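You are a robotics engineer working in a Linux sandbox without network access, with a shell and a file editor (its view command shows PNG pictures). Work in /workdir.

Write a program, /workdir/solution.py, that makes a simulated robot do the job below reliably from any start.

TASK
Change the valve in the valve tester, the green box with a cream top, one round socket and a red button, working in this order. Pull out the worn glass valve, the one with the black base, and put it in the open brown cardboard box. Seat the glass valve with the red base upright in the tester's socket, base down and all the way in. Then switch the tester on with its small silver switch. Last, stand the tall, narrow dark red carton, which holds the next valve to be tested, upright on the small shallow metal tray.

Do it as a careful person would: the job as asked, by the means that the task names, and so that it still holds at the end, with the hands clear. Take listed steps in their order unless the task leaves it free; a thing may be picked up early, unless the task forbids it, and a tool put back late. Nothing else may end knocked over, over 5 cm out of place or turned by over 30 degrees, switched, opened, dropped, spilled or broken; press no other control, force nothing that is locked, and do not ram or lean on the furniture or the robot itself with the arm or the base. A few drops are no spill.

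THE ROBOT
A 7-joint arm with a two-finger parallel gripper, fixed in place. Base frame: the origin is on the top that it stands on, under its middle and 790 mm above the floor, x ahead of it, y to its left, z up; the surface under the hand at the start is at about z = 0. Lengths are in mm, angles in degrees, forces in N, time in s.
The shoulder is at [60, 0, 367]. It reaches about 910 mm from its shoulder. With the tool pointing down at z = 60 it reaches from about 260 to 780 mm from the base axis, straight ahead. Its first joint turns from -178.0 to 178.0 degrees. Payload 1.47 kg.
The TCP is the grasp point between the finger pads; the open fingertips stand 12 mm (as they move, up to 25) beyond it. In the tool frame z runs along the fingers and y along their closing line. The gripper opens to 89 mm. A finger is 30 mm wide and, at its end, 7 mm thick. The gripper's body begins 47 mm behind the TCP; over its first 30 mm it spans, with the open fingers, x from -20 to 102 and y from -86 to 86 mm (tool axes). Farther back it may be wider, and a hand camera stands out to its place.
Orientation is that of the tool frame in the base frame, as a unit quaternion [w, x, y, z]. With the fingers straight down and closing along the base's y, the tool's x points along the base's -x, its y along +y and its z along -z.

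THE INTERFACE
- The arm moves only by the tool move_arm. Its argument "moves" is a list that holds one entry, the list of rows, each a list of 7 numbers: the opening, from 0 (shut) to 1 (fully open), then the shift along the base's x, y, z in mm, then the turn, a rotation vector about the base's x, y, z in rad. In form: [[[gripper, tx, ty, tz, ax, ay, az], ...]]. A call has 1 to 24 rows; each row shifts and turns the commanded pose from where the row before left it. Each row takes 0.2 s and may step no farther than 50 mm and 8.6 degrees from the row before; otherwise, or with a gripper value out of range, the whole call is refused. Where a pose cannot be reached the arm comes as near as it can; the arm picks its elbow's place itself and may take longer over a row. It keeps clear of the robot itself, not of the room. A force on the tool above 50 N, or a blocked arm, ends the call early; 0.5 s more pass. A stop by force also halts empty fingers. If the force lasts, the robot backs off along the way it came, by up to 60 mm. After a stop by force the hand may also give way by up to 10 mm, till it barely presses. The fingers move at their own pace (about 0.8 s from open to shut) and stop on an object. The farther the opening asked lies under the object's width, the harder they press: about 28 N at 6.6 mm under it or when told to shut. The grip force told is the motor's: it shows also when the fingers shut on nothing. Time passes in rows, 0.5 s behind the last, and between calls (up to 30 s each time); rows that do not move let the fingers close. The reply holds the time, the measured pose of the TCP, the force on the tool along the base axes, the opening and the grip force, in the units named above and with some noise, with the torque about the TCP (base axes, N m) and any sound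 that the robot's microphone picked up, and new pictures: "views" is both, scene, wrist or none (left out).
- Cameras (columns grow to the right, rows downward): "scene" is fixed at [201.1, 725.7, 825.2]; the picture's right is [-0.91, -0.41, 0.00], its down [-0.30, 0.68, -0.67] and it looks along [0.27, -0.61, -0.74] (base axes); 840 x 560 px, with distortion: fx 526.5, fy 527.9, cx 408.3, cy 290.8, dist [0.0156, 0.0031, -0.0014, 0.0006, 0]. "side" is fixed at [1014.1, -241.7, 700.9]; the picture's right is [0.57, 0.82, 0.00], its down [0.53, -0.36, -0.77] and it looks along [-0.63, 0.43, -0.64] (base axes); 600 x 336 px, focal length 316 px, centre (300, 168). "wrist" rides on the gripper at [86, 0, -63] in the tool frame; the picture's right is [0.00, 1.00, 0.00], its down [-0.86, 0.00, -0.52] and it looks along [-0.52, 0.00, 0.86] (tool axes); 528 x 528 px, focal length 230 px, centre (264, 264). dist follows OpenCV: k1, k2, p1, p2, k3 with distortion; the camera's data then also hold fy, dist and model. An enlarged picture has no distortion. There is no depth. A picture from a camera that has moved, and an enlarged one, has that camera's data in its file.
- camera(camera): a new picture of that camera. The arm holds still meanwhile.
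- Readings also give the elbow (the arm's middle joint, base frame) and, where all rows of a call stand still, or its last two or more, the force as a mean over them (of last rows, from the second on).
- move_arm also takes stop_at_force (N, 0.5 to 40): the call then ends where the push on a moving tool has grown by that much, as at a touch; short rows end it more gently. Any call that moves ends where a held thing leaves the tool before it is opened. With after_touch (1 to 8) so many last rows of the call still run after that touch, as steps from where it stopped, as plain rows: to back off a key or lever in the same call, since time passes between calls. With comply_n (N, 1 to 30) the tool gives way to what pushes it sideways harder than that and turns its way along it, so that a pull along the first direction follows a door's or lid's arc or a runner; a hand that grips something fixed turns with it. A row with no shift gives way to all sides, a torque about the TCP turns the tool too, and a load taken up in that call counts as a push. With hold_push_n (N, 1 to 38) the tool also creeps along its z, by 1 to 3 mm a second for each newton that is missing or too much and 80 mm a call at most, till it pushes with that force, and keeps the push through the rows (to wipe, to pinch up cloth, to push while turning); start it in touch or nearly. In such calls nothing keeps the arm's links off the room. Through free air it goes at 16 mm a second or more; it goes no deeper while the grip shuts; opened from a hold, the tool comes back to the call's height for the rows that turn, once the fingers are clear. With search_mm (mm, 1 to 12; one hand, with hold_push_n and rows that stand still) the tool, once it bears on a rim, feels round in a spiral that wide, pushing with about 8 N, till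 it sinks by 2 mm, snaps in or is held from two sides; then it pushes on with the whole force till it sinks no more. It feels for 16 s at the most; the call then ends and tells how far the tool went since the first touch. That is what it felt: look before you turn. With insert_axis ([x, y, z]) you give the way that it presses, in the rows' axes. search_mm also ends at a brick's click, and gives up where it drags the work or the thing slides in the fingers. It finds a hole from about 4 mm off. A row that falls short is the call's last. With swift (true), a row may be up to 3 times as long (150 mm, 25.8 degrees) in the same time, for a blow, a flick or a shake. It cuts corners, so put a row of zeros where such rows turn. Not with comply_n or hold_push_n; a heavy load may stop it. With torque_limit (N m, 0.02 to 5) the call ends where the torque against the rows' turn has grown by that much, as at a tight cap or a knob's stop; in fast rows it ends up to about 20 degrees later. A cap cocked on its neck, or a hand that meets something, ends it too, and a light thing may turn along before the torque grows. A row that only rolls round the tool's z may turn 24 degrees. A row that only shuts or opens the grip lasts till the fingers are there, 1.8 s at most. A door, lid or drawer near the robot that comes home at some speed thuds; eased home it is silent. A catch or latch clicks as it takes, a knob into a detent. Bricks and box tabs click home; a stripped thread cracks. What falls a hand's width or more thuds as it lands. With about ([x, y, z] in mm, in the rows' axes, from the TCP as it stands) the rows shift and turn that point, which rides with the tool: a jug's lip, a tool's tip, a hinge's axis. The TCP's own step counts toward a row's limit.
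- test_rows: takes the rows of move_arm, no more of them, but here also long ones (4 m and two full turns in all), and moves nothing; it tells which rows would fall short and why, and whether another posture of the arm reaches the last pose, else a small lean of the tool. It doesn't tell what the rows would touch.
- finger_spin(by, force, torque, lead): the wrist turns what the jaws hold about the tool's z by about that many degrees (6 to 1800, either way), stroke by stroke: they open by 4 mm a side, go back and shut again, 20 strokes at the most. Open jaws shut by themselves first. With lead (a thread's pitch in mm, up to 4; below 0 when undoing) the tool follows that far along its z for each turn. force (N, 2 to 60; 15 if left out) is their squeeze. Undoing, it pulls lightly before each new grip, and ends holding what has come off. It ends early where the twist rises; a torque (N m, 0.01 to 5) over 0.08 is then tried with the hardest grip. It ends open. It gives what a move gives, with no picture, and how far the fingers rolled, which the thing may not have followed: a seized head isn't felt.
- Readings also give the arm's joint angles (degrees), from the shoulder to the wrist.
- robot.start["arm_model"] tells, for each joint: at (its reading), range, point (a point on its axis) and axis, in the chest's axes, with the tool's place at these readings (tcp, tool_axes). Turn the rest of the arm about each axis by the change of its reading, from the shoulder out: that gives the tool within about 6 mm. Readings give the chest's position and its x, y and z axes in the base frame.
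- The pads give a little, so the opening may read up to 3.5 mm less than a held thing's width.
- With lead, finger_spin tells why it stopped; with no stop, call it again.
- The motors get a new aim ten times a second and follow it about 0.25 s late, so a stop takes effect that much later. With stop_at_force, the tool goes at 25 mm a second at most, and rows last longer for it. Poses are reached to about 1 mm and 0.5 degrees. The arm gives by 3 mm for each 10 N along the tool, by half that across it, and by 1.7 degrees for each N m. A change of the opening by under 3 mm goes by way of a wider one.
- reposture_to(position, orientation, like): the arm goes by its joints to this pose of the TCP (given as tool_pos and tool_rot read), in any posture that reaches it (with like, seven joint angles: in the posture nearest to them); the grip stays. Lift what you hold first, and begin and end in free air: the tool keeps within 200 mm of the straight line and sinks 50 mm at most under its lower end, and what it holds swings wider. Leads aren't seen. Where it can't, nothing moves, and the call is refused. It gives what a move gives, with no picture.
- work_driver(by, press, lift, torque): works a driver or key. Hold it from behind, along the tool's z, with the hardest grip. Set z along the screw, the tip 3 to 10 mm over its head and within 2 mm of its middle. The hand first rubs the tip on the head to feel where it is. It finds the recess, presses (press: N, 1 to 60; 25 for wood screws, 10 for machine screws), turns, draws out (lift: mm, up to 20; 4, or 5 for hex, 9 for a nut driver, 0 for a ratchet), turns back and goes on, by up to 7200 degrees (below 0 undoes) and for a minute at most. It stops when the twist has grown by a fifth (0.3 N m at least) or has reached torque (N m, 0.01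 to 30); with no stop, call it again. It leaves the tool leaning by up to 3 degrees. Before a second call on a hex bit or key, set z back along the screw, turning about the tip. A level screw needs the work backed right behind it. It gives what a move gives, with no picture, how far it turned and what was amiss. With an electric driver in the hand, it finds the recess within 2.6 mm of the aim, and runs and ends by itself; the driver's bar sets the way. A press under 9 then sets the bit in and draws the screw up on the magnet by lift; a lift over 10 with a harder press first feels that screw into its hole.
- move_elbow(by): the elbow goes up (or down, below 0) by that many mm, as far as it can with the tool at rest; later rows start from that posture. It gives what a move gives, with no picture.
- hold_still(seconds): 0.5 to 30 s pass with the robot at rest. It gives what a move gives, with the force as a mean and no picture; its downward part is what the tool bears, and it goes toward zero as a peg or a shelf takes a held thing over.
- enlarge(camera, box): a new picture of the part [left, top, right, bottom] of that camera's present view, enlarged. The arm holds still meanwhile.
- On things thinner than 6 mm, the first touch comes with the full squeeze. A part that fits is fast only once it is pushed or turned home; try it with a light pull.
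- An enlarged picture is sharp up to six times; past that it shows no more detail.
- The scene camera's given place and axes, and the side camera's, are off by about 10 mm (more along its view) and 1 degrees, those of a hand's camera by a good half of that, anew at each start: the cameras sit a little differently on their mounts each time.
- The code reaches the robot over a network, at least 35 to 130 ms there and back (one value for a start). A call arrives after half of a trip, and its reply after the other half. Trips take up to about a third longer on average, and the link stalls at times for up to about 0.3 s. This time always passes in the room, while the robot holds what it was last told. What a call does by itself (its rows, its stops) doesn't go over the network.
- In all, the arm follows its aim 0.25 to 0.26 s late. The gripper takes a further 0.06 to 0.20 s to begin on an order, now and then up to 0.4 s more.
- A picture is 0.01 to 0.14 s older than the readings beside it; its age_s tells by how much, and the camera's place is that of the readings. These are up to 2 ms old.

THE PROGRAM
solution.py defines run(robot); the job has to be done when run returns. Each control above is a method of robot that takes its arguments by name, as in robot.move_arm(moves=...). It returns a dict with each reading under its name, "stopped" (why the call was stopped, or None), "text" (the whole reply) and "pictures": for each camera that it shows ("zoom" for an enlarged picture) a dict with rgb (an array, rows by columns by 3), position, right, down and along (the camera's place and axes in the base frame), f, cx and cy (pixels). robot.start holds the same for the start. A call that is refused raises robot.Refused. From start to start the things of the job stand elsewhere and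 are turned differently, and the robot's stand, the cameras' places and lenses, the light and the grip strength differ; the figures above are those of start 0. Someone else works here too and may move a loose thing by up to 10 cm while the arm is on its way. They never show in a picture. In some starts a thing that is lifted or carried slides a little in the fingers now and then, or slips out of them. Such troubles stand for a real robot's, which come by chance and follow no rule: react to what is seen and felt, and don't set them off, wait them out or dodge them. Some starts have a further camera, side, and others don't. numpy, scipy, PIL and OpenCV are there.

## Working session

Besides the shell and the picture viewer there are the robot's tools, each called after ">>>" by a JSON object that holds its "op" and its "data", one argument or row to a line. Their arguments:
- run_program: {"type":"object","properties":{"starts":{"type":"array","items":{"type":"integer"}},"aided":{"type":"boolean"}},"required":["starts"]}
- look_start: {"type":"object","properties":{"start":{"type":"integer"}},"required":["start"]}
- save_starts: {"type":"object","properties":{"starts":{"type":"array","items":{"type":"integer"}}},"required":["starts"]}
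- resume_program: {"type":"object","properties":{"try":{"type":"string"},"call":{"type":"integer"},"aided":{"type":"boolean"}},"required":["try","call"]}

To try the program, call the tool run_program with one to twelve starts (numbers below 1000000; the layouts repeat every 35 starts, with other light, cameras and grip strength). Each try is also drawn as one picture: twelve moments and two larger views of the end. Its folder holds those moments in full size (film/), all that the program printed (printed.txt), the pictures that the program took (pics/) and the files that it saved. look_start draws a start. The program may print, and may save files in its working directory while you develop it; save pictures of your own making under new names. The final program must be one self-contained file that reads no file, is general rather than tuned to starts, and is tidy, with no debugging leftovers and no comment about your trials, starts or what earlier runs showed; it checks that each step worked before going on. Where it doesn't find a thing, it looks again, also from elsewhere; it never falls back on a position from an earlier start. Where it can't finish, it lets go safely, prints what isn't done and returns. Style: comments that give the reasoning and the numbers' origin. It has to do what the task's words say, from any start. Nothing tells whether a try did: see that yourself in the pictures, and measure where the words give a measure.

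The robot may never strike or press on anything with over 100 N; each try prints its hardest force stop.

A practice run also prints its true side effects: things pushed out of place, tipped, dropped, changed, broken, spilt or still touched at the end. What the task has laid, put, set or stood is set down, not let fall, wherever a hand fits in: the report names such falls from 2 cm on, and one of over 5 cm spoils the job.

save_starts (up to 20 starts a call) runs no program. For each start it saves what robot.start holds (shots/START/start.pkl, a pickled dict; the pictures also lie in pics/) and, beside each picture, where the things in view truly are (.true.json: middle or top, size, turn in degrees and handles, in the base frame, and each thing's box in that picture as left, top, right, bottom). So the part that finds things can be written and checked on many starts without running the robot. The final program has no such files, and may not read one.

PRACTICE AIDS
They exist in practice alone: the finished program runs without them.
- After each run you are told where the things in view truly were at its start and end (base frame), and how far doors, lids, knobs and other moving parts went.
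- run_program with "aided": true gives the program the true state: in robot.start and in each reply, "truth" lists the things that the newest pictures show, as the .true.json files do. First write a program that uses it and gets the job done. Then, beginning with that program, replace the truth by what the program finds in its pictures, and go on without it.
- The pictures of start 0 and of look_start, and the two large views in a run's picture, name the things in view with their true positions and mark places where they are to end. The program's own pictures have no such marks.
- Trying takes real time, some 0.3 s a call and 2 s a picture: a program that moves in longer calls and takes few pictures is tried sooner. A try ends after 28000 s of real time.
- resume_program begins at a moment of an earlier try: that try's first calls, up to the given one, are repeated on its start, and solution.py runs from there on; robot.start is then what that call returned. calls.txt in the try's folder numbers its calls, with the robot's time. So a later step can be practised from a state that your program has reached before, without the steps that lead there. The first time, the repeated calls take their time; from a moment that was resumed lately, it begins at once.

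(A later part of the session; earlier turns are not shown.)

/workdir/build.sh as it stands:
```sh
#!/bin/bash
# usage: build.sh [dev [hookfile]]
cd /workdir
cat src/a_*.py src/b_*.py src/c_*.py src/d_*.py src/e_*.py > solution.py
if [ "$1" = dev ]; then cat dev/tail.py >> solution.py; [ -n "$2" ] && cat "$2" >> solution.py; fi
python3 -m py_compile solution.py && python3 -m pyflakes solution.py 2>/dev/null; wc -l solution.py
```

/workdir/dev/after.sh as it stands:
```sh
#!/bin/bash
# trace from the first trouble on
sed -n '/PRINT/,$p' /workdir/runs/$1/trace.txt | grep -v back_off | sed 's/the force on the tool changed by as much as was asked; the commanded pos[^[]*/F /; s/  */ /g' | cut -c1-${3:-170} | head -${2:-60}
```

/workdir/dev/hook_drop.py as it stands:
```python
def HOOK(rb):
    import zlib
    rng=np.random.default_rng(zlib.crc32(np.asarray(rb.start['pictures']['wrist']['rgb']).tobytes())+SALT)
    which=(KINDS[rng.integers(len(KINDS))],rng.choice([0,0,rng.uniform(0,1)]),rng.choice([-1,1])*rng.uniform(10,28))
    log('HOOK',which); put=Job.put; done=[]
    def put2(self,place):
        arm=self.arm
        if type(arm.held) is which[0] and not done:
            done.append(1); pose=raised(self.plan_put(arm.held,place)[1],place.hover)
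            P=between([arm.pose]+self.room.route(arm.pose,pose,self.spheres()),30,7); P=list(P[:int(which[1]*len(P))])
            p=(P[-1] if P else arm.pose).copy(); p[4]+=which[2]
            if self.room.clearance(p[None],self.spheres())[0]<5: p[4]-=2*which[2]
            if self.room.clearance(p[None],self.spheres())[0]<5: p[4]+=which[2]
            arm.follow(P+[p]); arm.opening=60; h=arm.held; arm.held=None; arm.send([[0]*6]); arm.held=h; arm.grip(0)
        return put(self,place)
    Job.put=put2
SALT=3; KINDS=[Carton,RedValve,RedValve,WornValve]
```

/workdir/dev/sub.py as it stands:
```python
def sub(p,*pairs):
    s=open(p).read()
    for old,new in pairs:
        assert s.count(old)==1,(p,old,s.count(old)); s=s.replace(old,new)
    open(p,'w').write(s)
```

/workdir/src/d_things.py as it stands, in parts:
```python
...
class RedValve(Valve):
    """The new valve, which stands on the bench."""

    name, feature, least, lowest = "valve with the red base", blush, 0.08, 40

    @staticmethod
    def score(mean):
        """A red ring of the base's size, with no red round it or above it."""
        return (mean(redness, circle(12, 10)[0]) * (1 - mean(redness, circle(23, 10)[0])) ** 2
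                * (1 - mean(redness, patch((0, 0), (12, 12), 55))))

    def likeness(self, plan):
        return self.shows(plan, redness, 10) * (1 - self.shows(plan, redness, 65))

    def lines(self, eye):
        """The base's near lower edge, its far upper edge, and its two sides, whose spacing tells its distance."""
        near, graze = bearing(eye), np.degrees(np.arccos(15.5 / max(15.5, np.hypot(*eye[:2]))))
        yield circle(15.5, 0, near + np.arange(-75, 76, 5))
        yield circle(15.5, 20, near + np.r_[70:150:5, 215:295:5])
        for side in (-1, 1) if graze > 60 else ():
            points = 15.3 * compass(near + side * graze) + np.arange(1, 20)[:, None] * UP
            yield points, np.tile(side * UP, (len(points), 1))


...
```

```bash
cd /workdir/dev && sed -i 's/for slopes,play in (.*):$/for slopes,play in (((0,20,-20),(8,8,4,0,0,8)),((0,20,-20),(8,8,2,0,0,8))):/' t_prop.py && (N=2 timeout 550 python3 t_prop.py 025_start212 025_start210 025_start213 > ../tmp/p1.txt 2>&1 & N=2 timeout 550 python3 t_prop.py 024_start192 024_start175 017_start53 015_start9 > ../tmp/p2.txt 2>&1; wait; cat ../tmp/p1.txt ../tmp/p2.txt)
```

```text
025_start212 RedValve 85 tilt 109 [-0.6  1.3 -2.1] t110 0.94 3s | [-0.6  1.3 -2.1] t110 0.94 3s
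025_start212 RedValve 95 tilt 109 [-1.4  1.  -1.6] t110 0.97 3s | [-0.9  1.3 -1.6] t110 0.98 3s
025_start210 RedValve 85 tilt 91 [0.  1.  0.5] t90 0.79 4s | [0.  1.  0.5] t90 0.79 4s
025_start210 RedValve 95 tilt 91 [-0.   0.7  0.4] t90 0.74 3s | [-0.   0.6  0.4] t90 0.74 2s
025_start213 RedValve 81 tilt 91 [ 0.6 -0.1  0.3] t90 0.87 2s | [ 0.6 -0.1  0.3] t90 0.87 2s
025_start213 RedValve 104 tilt 91 [1.5 0.4 0.3] t90 0.87 3s | [1.5 0.4 0.3] t90 0.87 4s
024_start192 RedValve 91 tilt 91 [ 1.1 -0.1  1.5] t90 0.87 3s | [1.1 0.1 1.6] t90 0.87 3s
024_start192 RedValve 125 tilt 91 [ 1.3 -0.3  1. ] t90 0.77 3s | [ 1.3 -0.3  1. ] t90 0.78 3s
024_start175 RedValve 98 tilt 91 [-0.6  0.  -0.5] t90 0.80 3s | [-0.6  0.  -0.5] t90 0.80 4s
024_start175 RedValve 122 tilt 91 [-0.1 -0.3 -0. ] t90 0.82 3s | [-0.1 -0.3 -0. ] t90 0.80 3s
017_start53 RedValve 84 tilt 91 [ 0.  -1.   0.1] t90 0.81 3s | [ 0.  -1.   0.1] t90 0.81 3s
017_start53 RedValve 117 tilt 91 [ 1.4  0.6 -0.2] t90 0.87 2s | [ 1.2  0.6 -0.3] t90 0.88 2s
015_start9 RedValve 92 tilt 91 [-0.4  0.2  0.8] t90 0.81 2s | [-0.4  0.1  0.8] t90 0.81 2s
015_start9 RedValve 127 tilt 91 [ 3.4  1.4 -9.2] t110 0.81 3s | [ 3.5  1.4 -9.2] t110 0.81 3s
```

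```bash
cd /workdir/dev && sed -i 's/for slopes,play in (.*):$/for slopes,play in (((0,),None),((0,20,-20),None)):/' t_prop.py && N=2 timeout 550 python3 t_prop.py 017_start53 015_start9 015_start53 011_start7; cd ..; dev/after.sh 015_start9 100 170 | grep -v '^ fit' | head -20
```

```text
017_start53 RedValve 84 tilt 91 [ 0.  -1.1  0.5] t90 0.81 1s | [ 0.  -1.1  0.5] t90 0.81 3s
017_start53 RedValve 117 tilt 91 [1.2 0.6 0.5] t90 0.91 1s | [1.2 0.6 0.5] t90 0.91 2s
015_start9 RedValve 92 tilt 91 [-0.4  0.2  0.5] t90 0.81 1s | [-0.4  0.2  0.5] t90 0.81 2s
015_start9 RedValve 127 tilt 91 [-0.5  2.6  0.5] t90 0.69 1s | [-0.5  2.6  0.5] t90 0.69 3s
015_start53 RedValve 88 tilt 91 [-0.5 -0.5  0.5] t90 0.82 1s | [-0.5 -0.5  0.5] t90 0.82 3s
015_start53 RedValve 117 tilt 91 [-1.7  1.7  0.5] t90 0.60 1s | [-1.7  1.7  0.5] t90 0.60 2s
011_start7 RedValve 85 tilt 91 [ 0.1 -0.4  0.5] t90 0.74 1s | [ 0.1 -0.4  0.5] t90 0.74 3s
011_start7 RedValve 95 tilt 91 [ 0.2 -0.2  0.5] t90 0.81 1s | [ 0.2 -0.2  0.5] t90 0.81 3s
PRINT Trying again: the valve with the red base slipped out of the fingers
[92-91 t179 c1.1] recognise(RedValve, Plan) -> RedValve[651.4 145.8 15.5] y0 t90 err[-0.4 0.2 0.5] tt91 
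[92-91 t179 c0.1] plan_take(RedValve[651.4 145.8 15.5] y0 t90, Tester[770.8 21.6 0. ] y-135 t0) -> (inf, None) 
[92-91 t179 c0.4] plan_take(RedValve[651.4 145.8 15.5] y0 t90, Bench[612.6 134.2 0. ] y0 t0) -> (102.64, [621.7 136.9 36.1 16.7 0. ]) 
[93-94 t188 c0.1] confirm(RedValve) -> [ 0.1 -0.5 0. ] 
[92-104 t202 c0.2] take(RedValve, [621.7 136.9 36.1 16.7 0. ]) -> None 
 STOP 111 stopped in row 2: F [609.5, 82.2, 35.8] [0.2, -0.5, 0.0] 29.8
[107-112 t214 c0.0] lower([609.2 81.4 36. 8.4 0.1], Bench[612.6 134.2 0. ] y0 t0) -> True [ 0.4 0.6 -0.2] gap 13
[105-114 t216 c0.7] put(Bench[612.6 134.2 0. ] y0 t0) -> None 
[127-126 t236 c2.0] recognise(RedValve, Plan) -> RedValve[640.9 86.5 15.5] y0 t90 err[-0.5 2.6 0.5] tt91 
[127-126 t236 c0.1] plan_take(RedValve[640.9 86.5 15.5] y0 t90, Tester[770.8 21.6 0. ] y-135 t0) -> (inf, None) 
[127-126 t236 c0.5] plan_take(RedValve[640.9 86.5 15.5] y0 t90, Bench[600.5 83.6 0. ] y0 t0) -> (87.91, [585. 82.5 36.1 4.1 0. ]) 
[128-129 t246 c0.1] confirm(RedValve) -> [-0.6 0.5 0. ] 
[127-137 t258 c0.1] take(RedValve, [585. 82.5 36.1 4.1 0. ]) -> None 
 STOP 141 stopped in row 2: F [584.8, 77.5, 36.2] [-0.6, -0.4, 0.8] 28.7
[140-142 t266 c0.0] lower([584.8 77.7 36.2 8.4 -0.1], Bench[600.5 83.6 0. ] y0 t0) -> True [ 0. -0.1 -0. ] gap 13
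[138-144 t269 c0.5] put(Bench[600.5 83.6 0. ] y0 t0) -> None 
[157-156 t288 c2.7] recognise(RedValve, Plan) -> RedValve[641.6 85.8 15.5] y0 t90 err[-0.7 2.5 0.5] tt91 
[157-156 t288 c0.1] plan_take(RedValve[641.6 85.8 15.5] y0 t90, Tester[770.8 21.6 0. ] y-135 t0) -> (inf, None) 
[157-156 t288 c0.7] plan_take(RedValve[641.6 85.8 15.5] y0 t90, Bench[601.3 82.5 0. ] y0 t0) -> (87.88, [585.8 81.2 36.1 4.7 0. ]) 
```

```bash
cd /workdir && python3 - <<'EOF'
import sys; sys.path.insert(0,'dev')
from sub import sub
sub('src/d_things.py',
("""    name, feature, least, lowest = "valve with the red base", blush, 0.08, 40
""","""    name, feature, least, lowest = "valve with the red base", blush, 0.08, 40
    slopes = (0, 20, -20)  # flat, or with either end on something as low as the tray's rim
"""))
EOF
./build.sh dev dev/hook_drop.py
```

```text
1753 solution.py
```

>>> {"op": "run_program", "data": {
  "starts": [212,217,222,245,248,251,256,261],
  "aided": true
}}

```text
start 212: the program ran to its end; ended at 659 s after 281 calls; force stops 0; side effects: valve was dropped, not set down; picture: runs/026_start212/film.png
truly, at the start (base frame, mm): power valve middle [697.0, -88.0, 105.0], turned -45.0 degrees; mailing carton middle [354.0, 416.0, 50.0], turned -124.0 degrees; power valve middle [586.0, 408.0, 41.0], turned -70.0 degrees; valve tester socket top [697.0, -88.0, 63.0], turned -135.0 degrees; valve tester power switch middle [717.0, 32.0, 72.0], turned to -0.0 degrees (shut 0.0, open 50.0); boxed power valve middle [541.0, 48.0, 48.0], turned 36.0 degrees; parts tray middle [635.0, 94.0, 7.0], turned -152.0 degrees; metronome pendulum catch middle [410.0, 113.0, 202.0], turned to -0.0 degrees (shut 0.0, open 70.0); metronome pendulum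 middle [405.0, 118.0, 131.0], turned to 0.0 degrees (shut -28.0, open 28.0); radio microphone pack middle [562.0, 308.0, 28.0], turned -135.0 degrees; metronome middle [436.0, 88.0, 105.0], turned -135.0 degrees; radio microphone pack middle [612.0, 357.0, 28.0], turned -135.0 degrees; radio microphone pack middle [615.0, 255.0, 28.0], turned -135.0 degrees
truly, at the end (base frame, mm): power valve middle [354.0, 412.0, 47.0], turned -33.0 degrees; mailing carton middle [354.0, 416.0, 50.0], turned -124.0 degrees; power valve middle [608.0, 96.0, 24.0], turned -133.0 degrees; valve tester socket top [697.0, -88.0, 63.0], turned -135.0 degrees; valve tester power switch middle [717.0, 32.0, 72.0], turned to -0.0 degrees (shut 0.0, open 50.0); boxed power valve middle [541.0, 48.0, 48.0], turned 36.0 degrees; parts tray middle [635.0, 94.0, 7.0], turned -152.0 degrees; metronome pendulum catch middle [410.0, 113.0, 202.0], turned to -0.0 degrees (shut 0.0, open 70.0); metronome pendulum middle [405.0, 118.0, 131.0], turned to 0.0 degrees (shut -28.0, open 28.0); metronome middle [436.0, 88.0, 105.0], turned -135.0 degrees; valve tester test button middle [679.0, 0.0, 63.0], slid to -0.0 (shut 0.0, open 2.0); radio microphone pack middle [615.0, 255.0, 28.0], turned -135.0 degrees; metronome winding key middle [389.0, 35.0, 40.0], turned to -0.0 degrees (shut 0.0, open 360.0); battery meter test button middle [689.0, 194.0, 29.0], slid to -0.0 (shut 0.0, open 2.0); radio microphone pack middle [562.0, 308.0, 28.0], turned -135.0 degrees; soldering iron middle [377.0, -23.0, 43.0], turned -135.0 degrees
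truly, parts that move: valve tester power switch turns from 0 (shut) to 50 (open) degrees: -0 at the start, -0 to -0 on the way, -0 at the end; metronome pendulum catch turns from 0 (shut) to 70 (open) degrees: -0 at the start, -0 to -0 on the way, -0 at the end; metronome pendulum turns from -28 (shut) to 28 (open) degrees: 0 at the start, 0 to 0 on the way, 0 at the end; metronome winding key turns from 0 (shut) to 360 (open) degrees: -0 at the start, -0 to -0 on the way, -0 at the end; soldering station power switch turns from 0 (shut) to 50 (open) degrees: -0 at the start, -0 to -0 on the way, -0 at the end; soldering station heat knob turns from 0 (shut) to 270 (open) degrees: 0 at the start, 0 to 0 on the way, 0 at the end; valve tester test button slides from 0 (shut) to 2 (open) mm: -0 at the start, -0 to -0 on the way, -0 at the end; battery meter test button slides from 0 (shut) to 2 (open) mm: -0 at the start, -0 to -0 on the way, -0 at the end
Trying again: the valve with the red base slipped out of the fingers
Trying again: the hand has no room to take the valve with the red base
Trying again: the hand has no room to take the valve with the red base
Trying again: the valve with the red base is no longer where it was
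Trying again: the hand has no room to take the valve with the red base
Trying again: the valve with the red base is no longer where it was
Trying again: the hand has no room to take the valve with the red base
Trying again: the valve with the red base is no longer where it was
Trying again: the valve with the red base is no longer where it was
Trying again: the valve with the red base is no longer where it was
Trying again: the hand has no room to take the valve with the red base
Trying again: the valve with the red base is no longer where it was
Trying again: the valve with the red base is no longer where it was
Trying again: the hand has no room to take the valve with the red base
Not done: seating the new valve; switching the tester on; standing the carton on the tray

start 217: the program ran to its end; ended at 395 s after 191 calls; force stops 0; side effects: none; picture: runs/026_start217/film.png
truly, at the start (base frame, mm): power valve middle [732.0, -53.0, 105.0], turned -45.0 degrees; mailing carton middle [494.0, 497.0, 50.0], turned 67.0 degrees; power valve middle [377.0, 304.0, 41.0], turned 58.0 degrees; valve tester socket top [732.0, -53.0, 63.0], turned -135.0 degrees; valve tester power switch middle [753.0, 68.0, 72.0], turned to -0.0 degrees (shut 0.0, open 50.0); boxed power valve middle [476.0, 246.0, 48.0], turned 126.0 degrees; parts tray middle [563.0, 212.0, 7.0], turned 57.0 degrees; soldering station heat knob middle [527.0, -209.0, 62.0], turned to 0.0 degrees (shut 0.0, open 270.0); fume extractor fan wheel middle [432.0, -346.0, 115.0], turned to 0.0 degrees (shut 0.0, open 360.0); soldering station power switch middle [577.0, -155.0, 64.0], turned to -0.0 degrees (shut 0.0, open 50.0); metronome pendulum catch middle [446.0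, 148.0, 202.0], turned to -0.0 degrees (shut 0.0, open 70.0); solder wire dispenser middle [371.0, -102.0, 31.0], turned -135.0 degrees; soldering iron middle [412.0, 13.0, 43.0], turned -135.0 degrees; fume extractor middle [431.0, -346.0, 101.0], turned -135.0 degrees; jack plug with its wire hooked on middle [235.0, -128.0, 88.0], turned -135.0 degrees; soldering station middle [566.0, -212.0, 48.0], turned -135.0 degrees
truly, at the end (base frame, mm): power valve middle [493.0, 489.0, 47.0], turned 18.0 degrees; mailing carton middle [494.0, 497.0, 50.0], turned 67.0 degrees; power valve middle [733.0, -52.0, 105.0], turned 10.0 degrees; valve tester socket top [732.0, -53.0, 63.0], turned -135.0 degrees; valve tester power switch middle [760.0, 60.0, 72.0], turned to 50.0 degrees (shut 0.0, open 50.0); boxed power valve middle [563.0, 213.0, 50.0], turned 133.0 degrees; parts tray middle [563.0, 212.0, 7.0], turned 57.0 degrees; metronome pendulum catch middle [446.0, 148.0, 202.0], turned to -0.0 degrees (shut 0.0, open 70.0); metronome pendulum middle [440.0, 154.0, 131.0], turned to 0.0 degrees (shut -28.0, open 28.0); metronome middle [471.0, 123.0, 105.0], turned -135.0 degrees; radio microphone pack middle [597.0, 343.0, 28.0], turned -135.0 degrees; metronome winding key middle [424.0, 71.0, 40.0], turned to -0.0 degrees (shut 0.0, open 360.0); radio microphone pack middle [650.0, 290.0, 28.0], turned -135.0 degrees; radio microphone pack middle [647.0, 393.0, 28.0], turned -135.0 degrees; battery meter test button middle [724.0, 229.0, 29.0], slid to -0.0 (shut 0.0, open 2.0); radio microphone pack middle [700.0, 340.0, 28.0], turned -135.0 degrees
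truly, parts that move: valve tester power switch turns from 0 (shut) to 50 (open) degrees: -0 at the start, -0 to 50 on the way, 50 at the end; soldering station heat knob turns from 0 (shut) to 270 (open) degrees: 0 at the start, 0 to 0 on the way, 0 at the end; fume extractor fan wheel turns from 0 (shut) to 360 (open) degrees: 0 at the start, 0 to 0 on the way, 0 at the end; soldering station power switch turns from 0 (shut) to 50 (open) degrees: -0 at the start, -0 to -0 on the way, -0 at the end; metronome pendulum catch turns from 0 (shut) to 70 (open) degrees: -0 at the start, -0 to -0 on the way, -0 at the end; metronome pendulum turns from -28 (shut) to 28 (open) degrees: 0 at the start, 0 to 0 on the way, 0 at the end; metronome winding key turns from 0 (shut) to 360 (open) degrees: -0 at the start, -0 to -0 on the way, -0 at the end; valve tester test button slides from 0 (shut) to 2 (open) mm: -0 at the start, -0 to -0 on the way, -0 at the end
Trying again: the dark red carton slipped out of the fingers
All steps are done.

start 222: the program ran to its end; ended at 404 s after 175 calls; force stops 0; side effects: valve was dropped, not set down; power valve was let fall 13 cm into its place; picture: runs/026_start222/film.png
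truly, at the start (base frame, mm): power valve middle [732.0, -53.0, 105.0], turned -45.0 degrees; mailing carton middle [395.0, 467.0, 50.0], turned 51.0 degrees; power valve middle [365.0, 207.0, 41.0], turned 146.0 degrees; valve tester socket top [732.0, -53.0, 63.0], turned -135.0 degrees; valve tester power switch middle [753.0, 68.0, 72.0], turned to -0.0 degrees (shut 0.0, open 50.0); boxed power valve middle [551.0, 200.0, 48.0], turned 162.0 degrees; parts tray middle [631.0, 146.0, 7.0], turned 36.0 degrees; metronome pendulum catch middle [446.0, 148.0, 202.0], turned to -0.0 degrees (shut 0.0, open 70.0); metronome pendulum middle [440.0, 154.0, 131.0], turned to 0.0 degrees (shut -28.0, open 28.0); metronome middle [471.0, 123.0, 105.0], turned -135.0 degrees; metronome winding key middle [424.0, 71.0, 40.0], turned to -0.0 degrees (shut 0.0, open 360.0); soldering iron middle [412.0, 13.0, 43.0], turned -135.0 degrees; jack plug with its wire hooked on middle [235.0, -128.0, 88.0], turned -135.0 degrees; solder wire dispenser middle [371.0, -102.0, 31.0], turned -135.0 degrees; spring vice sprung jaw middle [218.0, -135.0, 77.0], slid to 0.5 (shut 0.0, open 16.0)
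truly, at the end (base frame, mm): power valve middle [419.0, 418.0, 47.0], turned 63.0 degrees; mailing carton middle [395.0, 467.0, 50.0], turned 51.0 degrees; power valve middle [365.0, 207.0, 41.0], turned 146.0 degrees; valve tester socket top [732.0, -53.0, 63.0], turned -135.0 degrees; valve tester power switch middle [753.0, 68.0, 72.0], turned to -0.0 degrees (shut 0.0, open 50.0); boxed power valve middle [551.0, 200.0, 48.0], turned 162.0 degrees; parts tray middle [631.0, 146.0, 7.0], turned 36.0 degrees; metronome pendulum catch middle [446.0, 148.0, 202.0], turned to -0.0 degrees (shut 0.0, open 70.0); metronome pendulum middle [440.0, 154.0, 131.0], turned to 0.0 degrees (shut -28.0, open 28.0); metronome middle [471.0, 123.0, 105.0], turned -135.0 degrees; metronome winding key middle [424.0, 71.0, 40.0], turned to -0.0 degrees (shut 0.0, open 360.0); soldering iron middle [412.0, 13.0, 43.0], turned -135.0 degrees; valve tester test button middle [714.0, 36.0, 63.0], slid to -0.0 (shut 0.0, open 2.0); radio microphone pack middle [650.0, 290.0, 28.0], turned -135.0 degrees; battery meter test button middle [724.0, 229.0, 29.0], slid to -0.0 (shut 0.0, open 2.0); radio microphone pack middle [597.0, 343.0, 28.0], turned -135.0 degrees
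truly, parts that move: valve tester power switch turns from 0 (shut) to 50 (open) degrees: -0 at the start, -0 to -0 on the way, -0 at the end; metronome pendulum catch turns from 0 (shut) to 70 (open) degrees: -0 at the start, -0 to -0 on the way, -0 at the end; metronome pendulum turns from -28 (shut) to 28 (open) degrees: 0 at the start, 0 to 0 on the way, 0 at the end; metronome winding key turns from 0 (shut) to 360 (open) degrees: -0 at the start, -0 to -0 on the way, -0 at the end; spring vice sprung jaw slides from 0 (shut) to 16 (open) mm: 0.5 at the start, 0.5 to 0.5 on the way, 0.5 at the end; soldering station power switch turns from 0 (shut) to 50 (open) degrees: -0 at the start, -0 to -0 on the way, -0 at the end; soldering station heat knob turns from 0 (shut) to 270 (open) degrees: 0 at the start, 0 to 0 on the way, 0 at the end; valve tester test button slides from 0 (shut) to 2 (open) mm: -0 at the start, -0 to -0 on the way, -0 at the end
Trying again: the valve with the black base slipped out of the fingers
Trying again: the valve with the black base is no longer where it was
Giving up: the valve with the black base isn't found
Not done: putting the worn valve in the box; seating the new valve; switching the tester on; standing the carton on the tray

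start 245: the program ran to its end; ended at 428 s after 220 calls; force stops 0; side effects: none; picture: runs/026_start245/film.png
truly, at the start (base frame, mm): power valve middle [732.0, -53.0, 105.0], turned -45.0 degrees; mailing carton middle [406.0, 449.0, 50.0], turned -66.0 degrees; power valve middle [515.0, 224.0, 41.0], turned -153.0 degrees; valve tester socket top [732.0, -53.0, 63.0], turned -135.0 degrees; valve tester power switch middle [753.0, 68.0, 72.0], turned to -0.0 degrees (shut 0.0, open 50.0); boxed power valve middle [625.0, 99.0, 48.0], turned 45.0 degrees; parts tray middle [691.0, 161.0, 7.0], turned -42.0 degrees; fume extractor fan wheel middle [432.0, -346.0, 115.0], turned to 0.0 degrees (shut 0.0, open 360.0); fume extractor middle [431.0, -346.0, 101.0], turned -135.0 degrees; cable tag printer power switch middle [281.0, -411.0, 87.0], turned to -0.0 degrees (shut 0.0, open 50.0); jack plug with its wire hooked on middle [235.0, -128.0, 88.0], turned -135.0 degrees; spring vice sprung jaw middle [218.0, -135.0, 77.0], slid to 0.5 (shut 0.0, open 16.0); soldering station heat knob middle [527.0, -209.0, 62.0], turned to 0.0 degrees (shut 0.0, open 270.0); fume extractor power switch middle [423.0, -274.0, 17.0], turned to -0.0 degrees (shut 0.0, open 50.0); cable tag printer print button middle [248.0, -445.0, 78.0], slid to -0.0 (shut 0.0, open 2.0); solder wire dispenser middle [371.0, -102.0, 31.0], turned -135.0 degrees
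truly, at the end (base frame, mm): power valve middle [408.0, 445.0, 47.0], turned 52.0 degrees; mailing carton middle [406.0, 449.0, 50.0], turned -66.0 degrees; power valve middle [733.0, -52.0, 105.0], turned 58.0 degrees; valve tester socket top [732.0, -53.0, 63.0], turned -135.0 degrees; valve tester power switch middle [760.0, 60.0, 72.0], turned to 50.0 degrees (shut 0.0, open 50.0); boxed power valve middle [690.0, 160.0, 50.0], turned 44.0 degrees; parts tray middle [691.0, 161.0, 7.0], turned -42.0 degrees; metronome pendulum catch middle [446.0, 148.0, 202.0], turned to -0.0 degrees (shut 0.0, open 70.0); metronome pendulum middle [440.0, 154.0, 131.0], turned to 0.0 degrees (shut -28.0, open 28.0); metronome middle [471.0, 123.0, 105.0], turned -135.0 degrees; metronome winding key middle [424.0, 71.0, 40.0], turned to -0.0 degrees (shut 0.0, open 360.0); soldering iron middle [412.0, 13.0, 43.0], turned -135.0 degrees; valve tester test button middle [714.0, 36.0, 63.0], slid to -0.0 (shut 0.0, open 2.0); radio microphone pack middle [650.0, 290.0, 28.0], turned -135.0 degrees; battery meter test button middle [724.0, 229.0, 29.0], slid to -0.0 (shut 0.0, open 2.0); radio microphone pack middle [597.0, 343.0, 28.0], turned -135.0 degrees
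truly, parts that move: valve tester power switch turns from 0 (shut) to 50 (open) degrees: -0 at the start, -0 to 50 on the way, 50 at the end; fume extractor fan wheel turns from 0 (shut) to 360 (open) degrees: 0 at the start, 0 to 0 on the way, 0 at the end; cable tag printer power switch turns from 0 (shut) to 50 (open) degrees: -0 at the start, -0 to -0 on the way, -0 at the end; spring vice sprung jaw slides from 0 (shut) to 16 (open) mm: 0.5 at the start, 0.5 to 0.5 on the way, 0.5 at the end; soldering station heat knob turns from 0 (shut) to 270 (open) degrees: 0 at the start, 0 to 0 on the way, 0 at the end; fume extractor power switch turns from 0 (shut) to 50 (open) degrees: -0 at the start, -0 to -0 on the way, -0 at the end; cable tag printer print button slides from 0 (shut) to 2 (open) mm: -0 at the start, -0 to -0 on the way, -0 at the end; metronome pendulum catch turns from 0 (shut) to 70 (open) degrees: -0 at the start, -0 to -0 on the way, -0 at the end
Trying again: the valve with the red base slipped out of the fingers
All steps are done.

start 248: the program ran to its end; ended at 301 s after 162 calls; force stops 0; side effects: none; picture: runs/026_start248/film.png
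truly, at the start (base frame, mm): power valve middle [732.0, -53.0, 105.0], turned -45.0 degrees; mailing carton middle [627.0, 653.0, 50.0], turned 163.0 degrees; power valve middle [515.0, 23.0, 41.0], turned 69.0 degrees; valve tester socket top [732.0, -53.0, 63.0], turned -135.0 degrees; valve tester power switch middle [753.0, 68.0, 72.0], turned to -0.0 degrees (shut 0.0, open 50.0); boxed power valve middle [421.0, 234.0, 48.0], turned 66.0 degrees; parts tray middle [642.0, 149.0, 7.0], turned 15.0 degrees; metronome pendulum catch middle [446.0, 148.0, 202.0], turned to -0.0 degrees (shut 0.0, open 70.0); soldering iron middle [412.0, 13.0, 43.0], turned -135.0 degrees; metronome pendulum middle [440.0, 154.0, 131.0], turned to 0.0 degrees (shut -28.0, open 28.0); soldering station power switch middle [577.0, -155.0, 64.0], turned to -0.0 degrees (shut 0.0, open 50.0); soldering station heat knob middle [527.0, -209.0, 62.0], turned to 0.0 degrees (shut 0.0, open 270.0); solder wire dispenser middle [371.0, -102.0, 31.0], turned -135.0 degrees; metronome winding key middle [424.0, 71.0, 40.0], turned to -0.0 degrees (shut 0.0, open 360.0); jack plug with its wire hooked on middle [235.0, -128.0, 88.0], turned -135.0 degrees; metronome middle [471.0, 123.0, 105.0], turned -135.0 degrees
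truly, at the end (base frame, mm): power valve middle [593.0, 640.0, 47.0], turned 16.0 degrees; mailing carton middle [627.0, 653.0, 50.0], turned 163.0 degrees; power valve middle [734.0, -52.0, 105.0], turned 96.0 degrees; valve tester socket top [732.0, -53.0, 63.0], turned -135.0 degrees; valve tester power switch middle [760.0, 60.0, 72.0], turned to 50.0 degrees (shut 0.0, open 50.0); boxed power valve middle [643.0, 147.0, 50.0], turned 104.0 degrees; parts tray middle [642.0, 149.0, 7.0], turned 15.0 degrees; metronome pendulum catch middle [446.0, 148.0, 202.0], turned to -0.0 degrees (shut 0.0, open 70.0); metronome pendulum middle [440.0, 154.0, 131.0], turned to 0.0 degrees (shut -28.0, open 28.0); metronome middle [471.0, 123.0, 105.0], turned -135.0 degrees; metronome winding key middle [424.0, 71.0, 40.0], turned to -0.0 degrees (shut 0.0, open 360.0); soldering iron middle [412.0, 13.0, 43.0], turned -135.0 degrees; valve tester test button middle [714.0, 36.0, 63.0], slid to -0.0 (shut 0.0, open 2.0); radio microphone pack middle [650.0, 290.0, 28.0], turned -135.0 degrees; battery meter test button middle [724.0, 229.0, 29.0], slid to -0.0 (shut 0.0, open 2.0); radio microphone pack middle [597.0, 343.0, 28.0], turned -135.0 degrees
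truly, parts that move: valve tester power switch turns from 0 (shut) to 50 (open) degrees: -0 at the start, -0 to 50 on the way, 50 at the end; metronome pendulum catch turns from 0 (shut) to 70 (open) degrees: -0 at the start, -0 to -0 on the way, -0 at the end; metronome pendulum turns from -28 (shut) to 28 (open) degrees: 0 at the start, 0 to 0 on the way, 0 at the end; soldering station power switch turns from 0 (shut) to 50 (open) degrees: -0 at the start, -0 to -0 on the way, -0 at the end; soldering station heat knob turns from 0 (shut) to 270 (open) degrees: 0 at the start, 0 to 0 on the way, 0 at the end; metronome winding key turns from 0 (shut) to 360 (open) degrees: -0 at the start, -0 to -0 on the way, -0 at the end; valve tester test button slides from 0 (shut) to 2 (open) mm: -0 at the start, -0 to -0 on the way, -0 at the end; battery meter test button slides from 0 (shut) to 2 (open) mm: -0 at the start, -0 to -0 on the way, -0 at the end
Trying again: the valve with the red base slipped out of the fingers
All steps are done.

start 251: the program ran to its end; ended at 295 s after 156 calls; force stops 0; side effects: none; picture: runs/026_start251/film.png
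truly, at the start (base frame, mm): power valve middle [732.0, -53.0, 105.0], turned -45.0 degrees; mailing carton middle [536.0, 537.0, 50.0], turned -38.0 degrees; power valve middle [333.0, 217.0, 41.0], turned -48.0 degrees; valve tester socket top [732.0, -53.0, 63.0], turned -135.0 degrees; valve tester power switch middle [753.0, 68.0, 72.0], turned to -0.0 degrees (shut 0.0, open 50.0); boxed power valve middle [487.0, 315.0, 48.0], turned -19.0 degrees; parts tray middle [609.0, 91.0, 7.0], turned -141.0 degrees; metronome pendulum catch middle [446.0, 148.0, 202.0], turned to -0.0 degrees (shut 0.0, open 70.0); metronome pendulum middle [440.0, 154.0, 131.0], turned to 0.0 degrees (shut -28.0, open 28.0); metronome middle [471.0, 123.0, 105.0], turned -135.0 degrees; metronome winding key middle [424.0, 71.0, 40.0], turned to -0.0 degrees (shut 0.0, open 360.0); soldering iron middle [412.0, 13.0, 43.0], turned -135.0 degrees; solder wire dispenser middle [371.0, -102.0, 31.0], turned -135.0 degrees; valve tester test button middle [714.0, 36.0, 63.0], slid to -0.0 (shut 0.0, open 2.0); soldering station power switch middle [577.0, -155.0, 64.0], turned to -0.0 degrees (shut 0.0, open 50.0); soldering iron cord middle [581.0, -77.0, 11.0]
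truly, at the end (base frame, mm): power valve middle [541.0, 536.0, 47.0], turned 40.0 degrees; mailing carton middle [536.0, 537.0, 50.0], turned -38.0 degrees; power valve middle [732.0, -52.0, 105.0], turned -126.0 degrees; valve tester socket top [732.0, -53.0, 63.0], turned -135.0 degrees; valve tester power switch middle [760.0, 60.0, 72.0], turned to 50.0 degrees (shut 0.0, open 50.0); boxed power valve middle [609.0, 91.0, 50.0], turned 39.0 degrees; parts tray middle [610.0, 91.0, 7.0], turned -141.0 degrees; metronome pendulum catch middle [446.0, 148.0, 202.0], turned to -0.0 degrees (shut 0.0, open 70.0); metronome pendulum middle [440.0, 154.0, 131.0], turned to 0.0 degrees (shut -28.0, open 28.0); metronome middle [471.0, 123.0, 105.0], turned -135.0 degrees; metronome winding key middle [424.0, 71.0, 40.0], turned to -0.0 degrees (shut 0.0, open 360.0); soldering iron middle [412.0, 13.0, 43.0], turned -135.0 degrees; valve tester test button middle [714.0, 36.0, 63.0], slid to -0.0 (shut 0.0, open 2.0); radio microphone pack middle [650.0, 290.0, 28.0], turned -135.0 degrees; battery meter test button middle [724.0, 229.0, 29.0], slid to -0.0 (shut 0.0, open 2.0); radio microphone pack middle [597.0, 343.0, 28.0], turned -135.0 degrees
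truly, parts that move: valve tester power switch turns from 0 (shut) to 50 (open) degrees: -0 at the start, -0 to 50 on the way, 50 at the end; metronome pendulum catch turns from 0 (shut) to 70 (open) degrees: -0 at the start, -0 to -0 on the way, -0 at the end; metronome pendulum turns from -28 (shut) to 28 (open) degrees: 0 at the start, 0 to 0 on the way, 0 at the end; metronome winding key turns from 0 (shut) to 360 (open) degrees: -0 at the start, -0 to -0 on the way, -0 at the end; valve tester test button slides from 0 (shut) to 2 (open) mm: -0 at the start, -0 to -0 on the way, -0 at the end; soldering station power switch turns from 0 (shut) to 50 (open) degrees: -0 at the start, -0 to -0 on the way, -0 at the end; soldering station heat knob turns from 0 (shut) to 270 (open) degrees: 0 at the start, 0 to 0 on the way, 0 at the end; battery meter test button slides from 0 (shut) to 2 (open) mm: -0 at the start, -0 to -0 on the way, -0 at the end
Trying again: the dark red carton slipped out of the fingers
All steps are done.

start 256: the program ran to its end; ended at 456 s after 229 calls; force stops 0; side effects: valvebox tipped; picture: runs/026_start256/film.png
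truly, at the start (base frame, mm): power valve middle [732.0, -53.0, 105.0], turned -45.0 degrees; mailing carton middle [397.0, 440.0, 50.0], turned -83.0 degrees; power valve middle [565.0, 297.0, 41.0], turned -151.0 degrees; valve tester socket top [732.0, -53.0, 63.0], turned -135.0 degrees; valve tester power switch middle [753.0, 68.0, 72.0], turned to -0.0 degrees (shut 0.0, open 50.0); boxed power valve middle [559.0, 75.0, 48.0], turned -60.0 degrees; parts tray middle [667.0, 130.0, 7.0], turned -53.0 degrees; metronome pendulum catch middle [446.0, 148.0, 202.0], turned to -0.0 degrees (shut 0.0, open 70.0); metronome pendulum middle [440.0, 154.0, 131.0], turned to 0.0 degrees (shut -28.0, open 28.0); soldering iron middle [412.0, 13.0, 43.0], turned -135.0 degrees; soldering station power switch middle [577.0, -155.0, 64.0], turned to -0.0 degrees (shut 0.0, open 50.0); metronome middle [471.0, 123.0, 105.0], turned -135.0 degrees; metronome winding key middle [424.0, 71.0, 40.0], turned to -0.0 degrees (shut 0.0, open 360.0); soldering station heat knob middle [527.0, -209.0, 62.0], turned to 0.0 degrees (shut 0.0, open 270.0); solder wire dispenser middle [371.0, -102.0, 31.0], turned -135.0 degrees; jack plug with its wire hooked on middle [235.0, -128.0, 88.0], turned -135.0 degrees
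truly, at the end (base frame, mm): power valve middle [400.0, 436.0, 47.0], turned 47.0 degrees; mailing carton middle [397.0, 440.0, 50.0], turned -83.0 degrees; power valve middle [733.0, -54.0, 105.0], turned 145.0 degrees; valve tester socket top [732.0, -53.0, 63.0], turned -135.0 degrees; valve tester power switch middle [760.0, 60.0, 72.0], turned to 50.0 degrees (shut 0.0, open 50.0); boxed power valve middle [596.0, 102.0, 19.0], turned -108.0 degrees; parts tray middle [674.0, 136.0, 7.0], turned -55.0 degrees; metronome pendulum catch middle [446.0, 148.0, 202.0], turned to -0.0 degrees (shut 0.0, open 70.0); metronome pendulum middle [440.0, 154.0, 131.0], turned to -0.0 degrees (shut -28.0, open 28.0); metronome middle [471.0, 123.0, 105.0], turned -135.0 degrees; metronome winding key middle [424.0, 70.0, 40.0], turned to -0.0 degrees (shut 0.0, open 360.0); soldering iron middle [412.0, 13.0, 43.0], turned -135.0 degrees; valve tester test button middle [714.0, 36.0, 63.0], slid to -0.0 (shut 0.0, open 2.0); radio microphone pack middle [650.0, 290.0, 28.0], turned -135.0 degrees; battery meter test button middle [724.0, 229.0, 29.0], slid to -0.0 (shut 0.0, open 2.0); radio microphone pack middle [597.0, 343.0, 28.0], turned -135.0 degrees
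truly, parts that move: valve tester power switch turns from 0 (shut) to 50 (open) degrees: -0 at the start, -0 to 50 on the way, 50 at the end; metronome pendulum catch turns from 0 (shut) to 70 (open) degrees: -0 at the start, -0 to -0 on the way, -0 at the end; metronome pendulum turns from -28 (shut) to 28 (open) degrees: 0 at the start, 0 to 0 on the way, -0 at the end; soldering station power switch turns from 0 (shut) to 50 (open) degrees: -0 at the start, -0 to -0 on the way, -0 at the end; metronome winding key turns from 0 (shut) to 360 (open) degrees: -0 at the start, -0 to -0 on the way, -0 at the end; soldering station heat knob turns from 0 (shut) to 270 (open) degrees: 0 at the start, 0 to 0 on the way, 0 at the end; valve tester test button slides from 0 (shut) to 2 (open) mm: -0 at the start, -0 to -0 on the way, -0 at the end; battery meter test button slides from 0 (shut) to 2 (open) mm: -0 at the start, -0 to -0 on the way, -0 at the end
Trying again: the dark red carton slipped out of the fingers
Trying again: the dark red carton is no longer where it was
Trying again: the metal tray is no longer where it was
Trying again: the arm can't reach a pose on its way
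Trying again: the arm can't reach a pose on its way
Trying again: the arm can't reach a pose on its way
Trying again: the arm can't reach a pose on its way
Trying again: the arm can't reach a pose on its way
Trying again: the arm can't reach a pose on its way
Trying again: the arm can't reach a pose on its way
Trying again: the arm can't reach a pose on its way
Trying again: the arm can't reach a pose on its way
Trying again: the arm can't reach a pose on its way
Trying again: the arm can't reach a pose on its way
Trying again: the arm can't reach a pose on its way
Trying again: the arm can't reach a pose on its way
Not done: standing the carton on the tray

start 261: the program ran to its end; ended at 305 s after 162 calls; force stops 0; side effects: none; picture: runs/026_start261/film.png
truly, at the start (base frame, mm): power valve middle [697.0, -88.0, 105.0], turned -45.0 degrees; mailing carton middle [361.0, 321.0, 50.0], turned -125.0 degrees; power valve middle [532.0, 42.0, 41.0], turned 18.0 degrees; valve tester socket top [697.0, -88.0, 63.0], turned -135.0 degrees; valve tester power switch middle [717.0, 32.0, 72.0], turned to -0.0 degrees (shut 0.0, open 50.0); boxed power valve middle [532.0, 137.0, 48.0], turned -51.0 degrees; parts tray middle [628.0, 102.0, 7.0], turned 122.0 degrees; fume extractor fan wheel middle [396.0, -382.0, 115.0], turned to 0.0 degrees (shut 0.0, open 360.0); fume extractor middle [396.0, -382.0, 101.0], turned -135.0 degrees; soldering station heat knob middle [492.0, -244.0, 62.0], turned to 0.0 degrees (shut 0.0, open 270.0); jack plug with its wire hooked on middle [200.0, -163.0, 88.0], turned -135.0 degrees; cable tag printer power switch middle [246.0, -446.0, 87.0], turned to -0.0 degrees (shut 0.0, open 50.0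); spring vice sprung jaw middle [183.0, -171.0, 77.0], slid to 0.5 (shut 0.0, open 16.0); fume extractor power switch middle [388.0, -310.0, 17.0], turned to -0.0 degrees (shut 0.0, open 50.0); solder wire dispenser middle [336.0, -138.0, 31.0], turned -135.0 degrees; soldering station power switch middle [541.0, -190.0, 64.0], turned to -0.0 degrees (shut 0.0, open 50.0)
truly, at the end (base frame, mm): power valve middle [361.0, 315.0, 47.0], turned 7.0 degrees; mailing carton middle [361.0, 321.0, 50.0], turned -125.0 degrees; power valve middle [696.0, -87.0, 105.0], turned 46.0 degrees; valve tester socket top [697.0, -88.0, 63.0], turned -135.0 degrees; valve tester power switch middle [725.0, 25.0, 72.0], turned to 50.0 degrees (shut 0.0, open 50.0); boxed power valve middle [617.0, 165.0, 50.0], turned -54.0 degrees; parts tray middle [617.0, 164.0, 7.0], turned 124.0 degrees; metronome pendulum catch middle [410.0, 113.0, 202.0], turned to -0.0 degrees (shut 0.0, open 70.0); metronome pendulum middle [405.0, 118.0, 131.0], turned to 0.0 degrees (shut -28.0, open 28.0); metronome middle [436.0, 88.0, 105.0], turned -135.0 degrees; valve tester test button middle [679.0, 0.0, 63.0], slid to -0.0 (shut 0.0, open 2.0); radio microphone pack middle [615.0, 255.0, 28.0], turned -135.0 degrees; metronome winding key middle [389.0, 35.0, 40.0], turned to -0.0 degrees (shut 0.0, open 360.0); battery meter test button middle [689.0, 194.0, 29.0], slid to -0.0 (shut 0.0, open 2.0); radio microphone pack middle [562.0, 308.0, 28.0], turned -135.0 degrees; soldering iron middle [377.0, -23.0, 43.0], turned -135.0 degrees
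truly, parts that move: valve tester power switch turns from 0 (shut) to 50 (open) degrees: -0 at the start, -0 to 50 on the way, 50 at the end; fume extractor fan wheel turns from 0 (shut) to 360 (open) degrees: 0 at the start, 0 to 0 on the way, 0 at the end; soldering station heat knob turns from 0 (shut) to 270 (open) degrees: 0 at the start, 0 to 0 on the way, 0 at the end; cable tag printer power switch turns from 0 (shut) to 50 (open) degrees: -0 at the start, -0 to -0 on the way, -0 at the end; spring vice sprung jaw slides from 0 (shut) to 16 (open) mm: 0.5 at the start, 0.5 to 0.5 on the way, 0.5 at the end; fume extractor power switch turns from 0 (shut) to 50 (open) degrees: -0 at the start, -0 to -0 on the way, -0 at the end; soldering station power switch turns from 0 (shut) to 50 (open) degrees: -0 at the start, -0 to -0 on the way, -0 at the end; metronome pendulum catch turns from 0 (shut) to 70 (open) degrees: -0 at the start, -0 to -0 on the way, -0 at the end
Trying again: the valve with the black base slipped out of the fingers
Trying again: the metal tray is no longer where it was
All steps are done.
```

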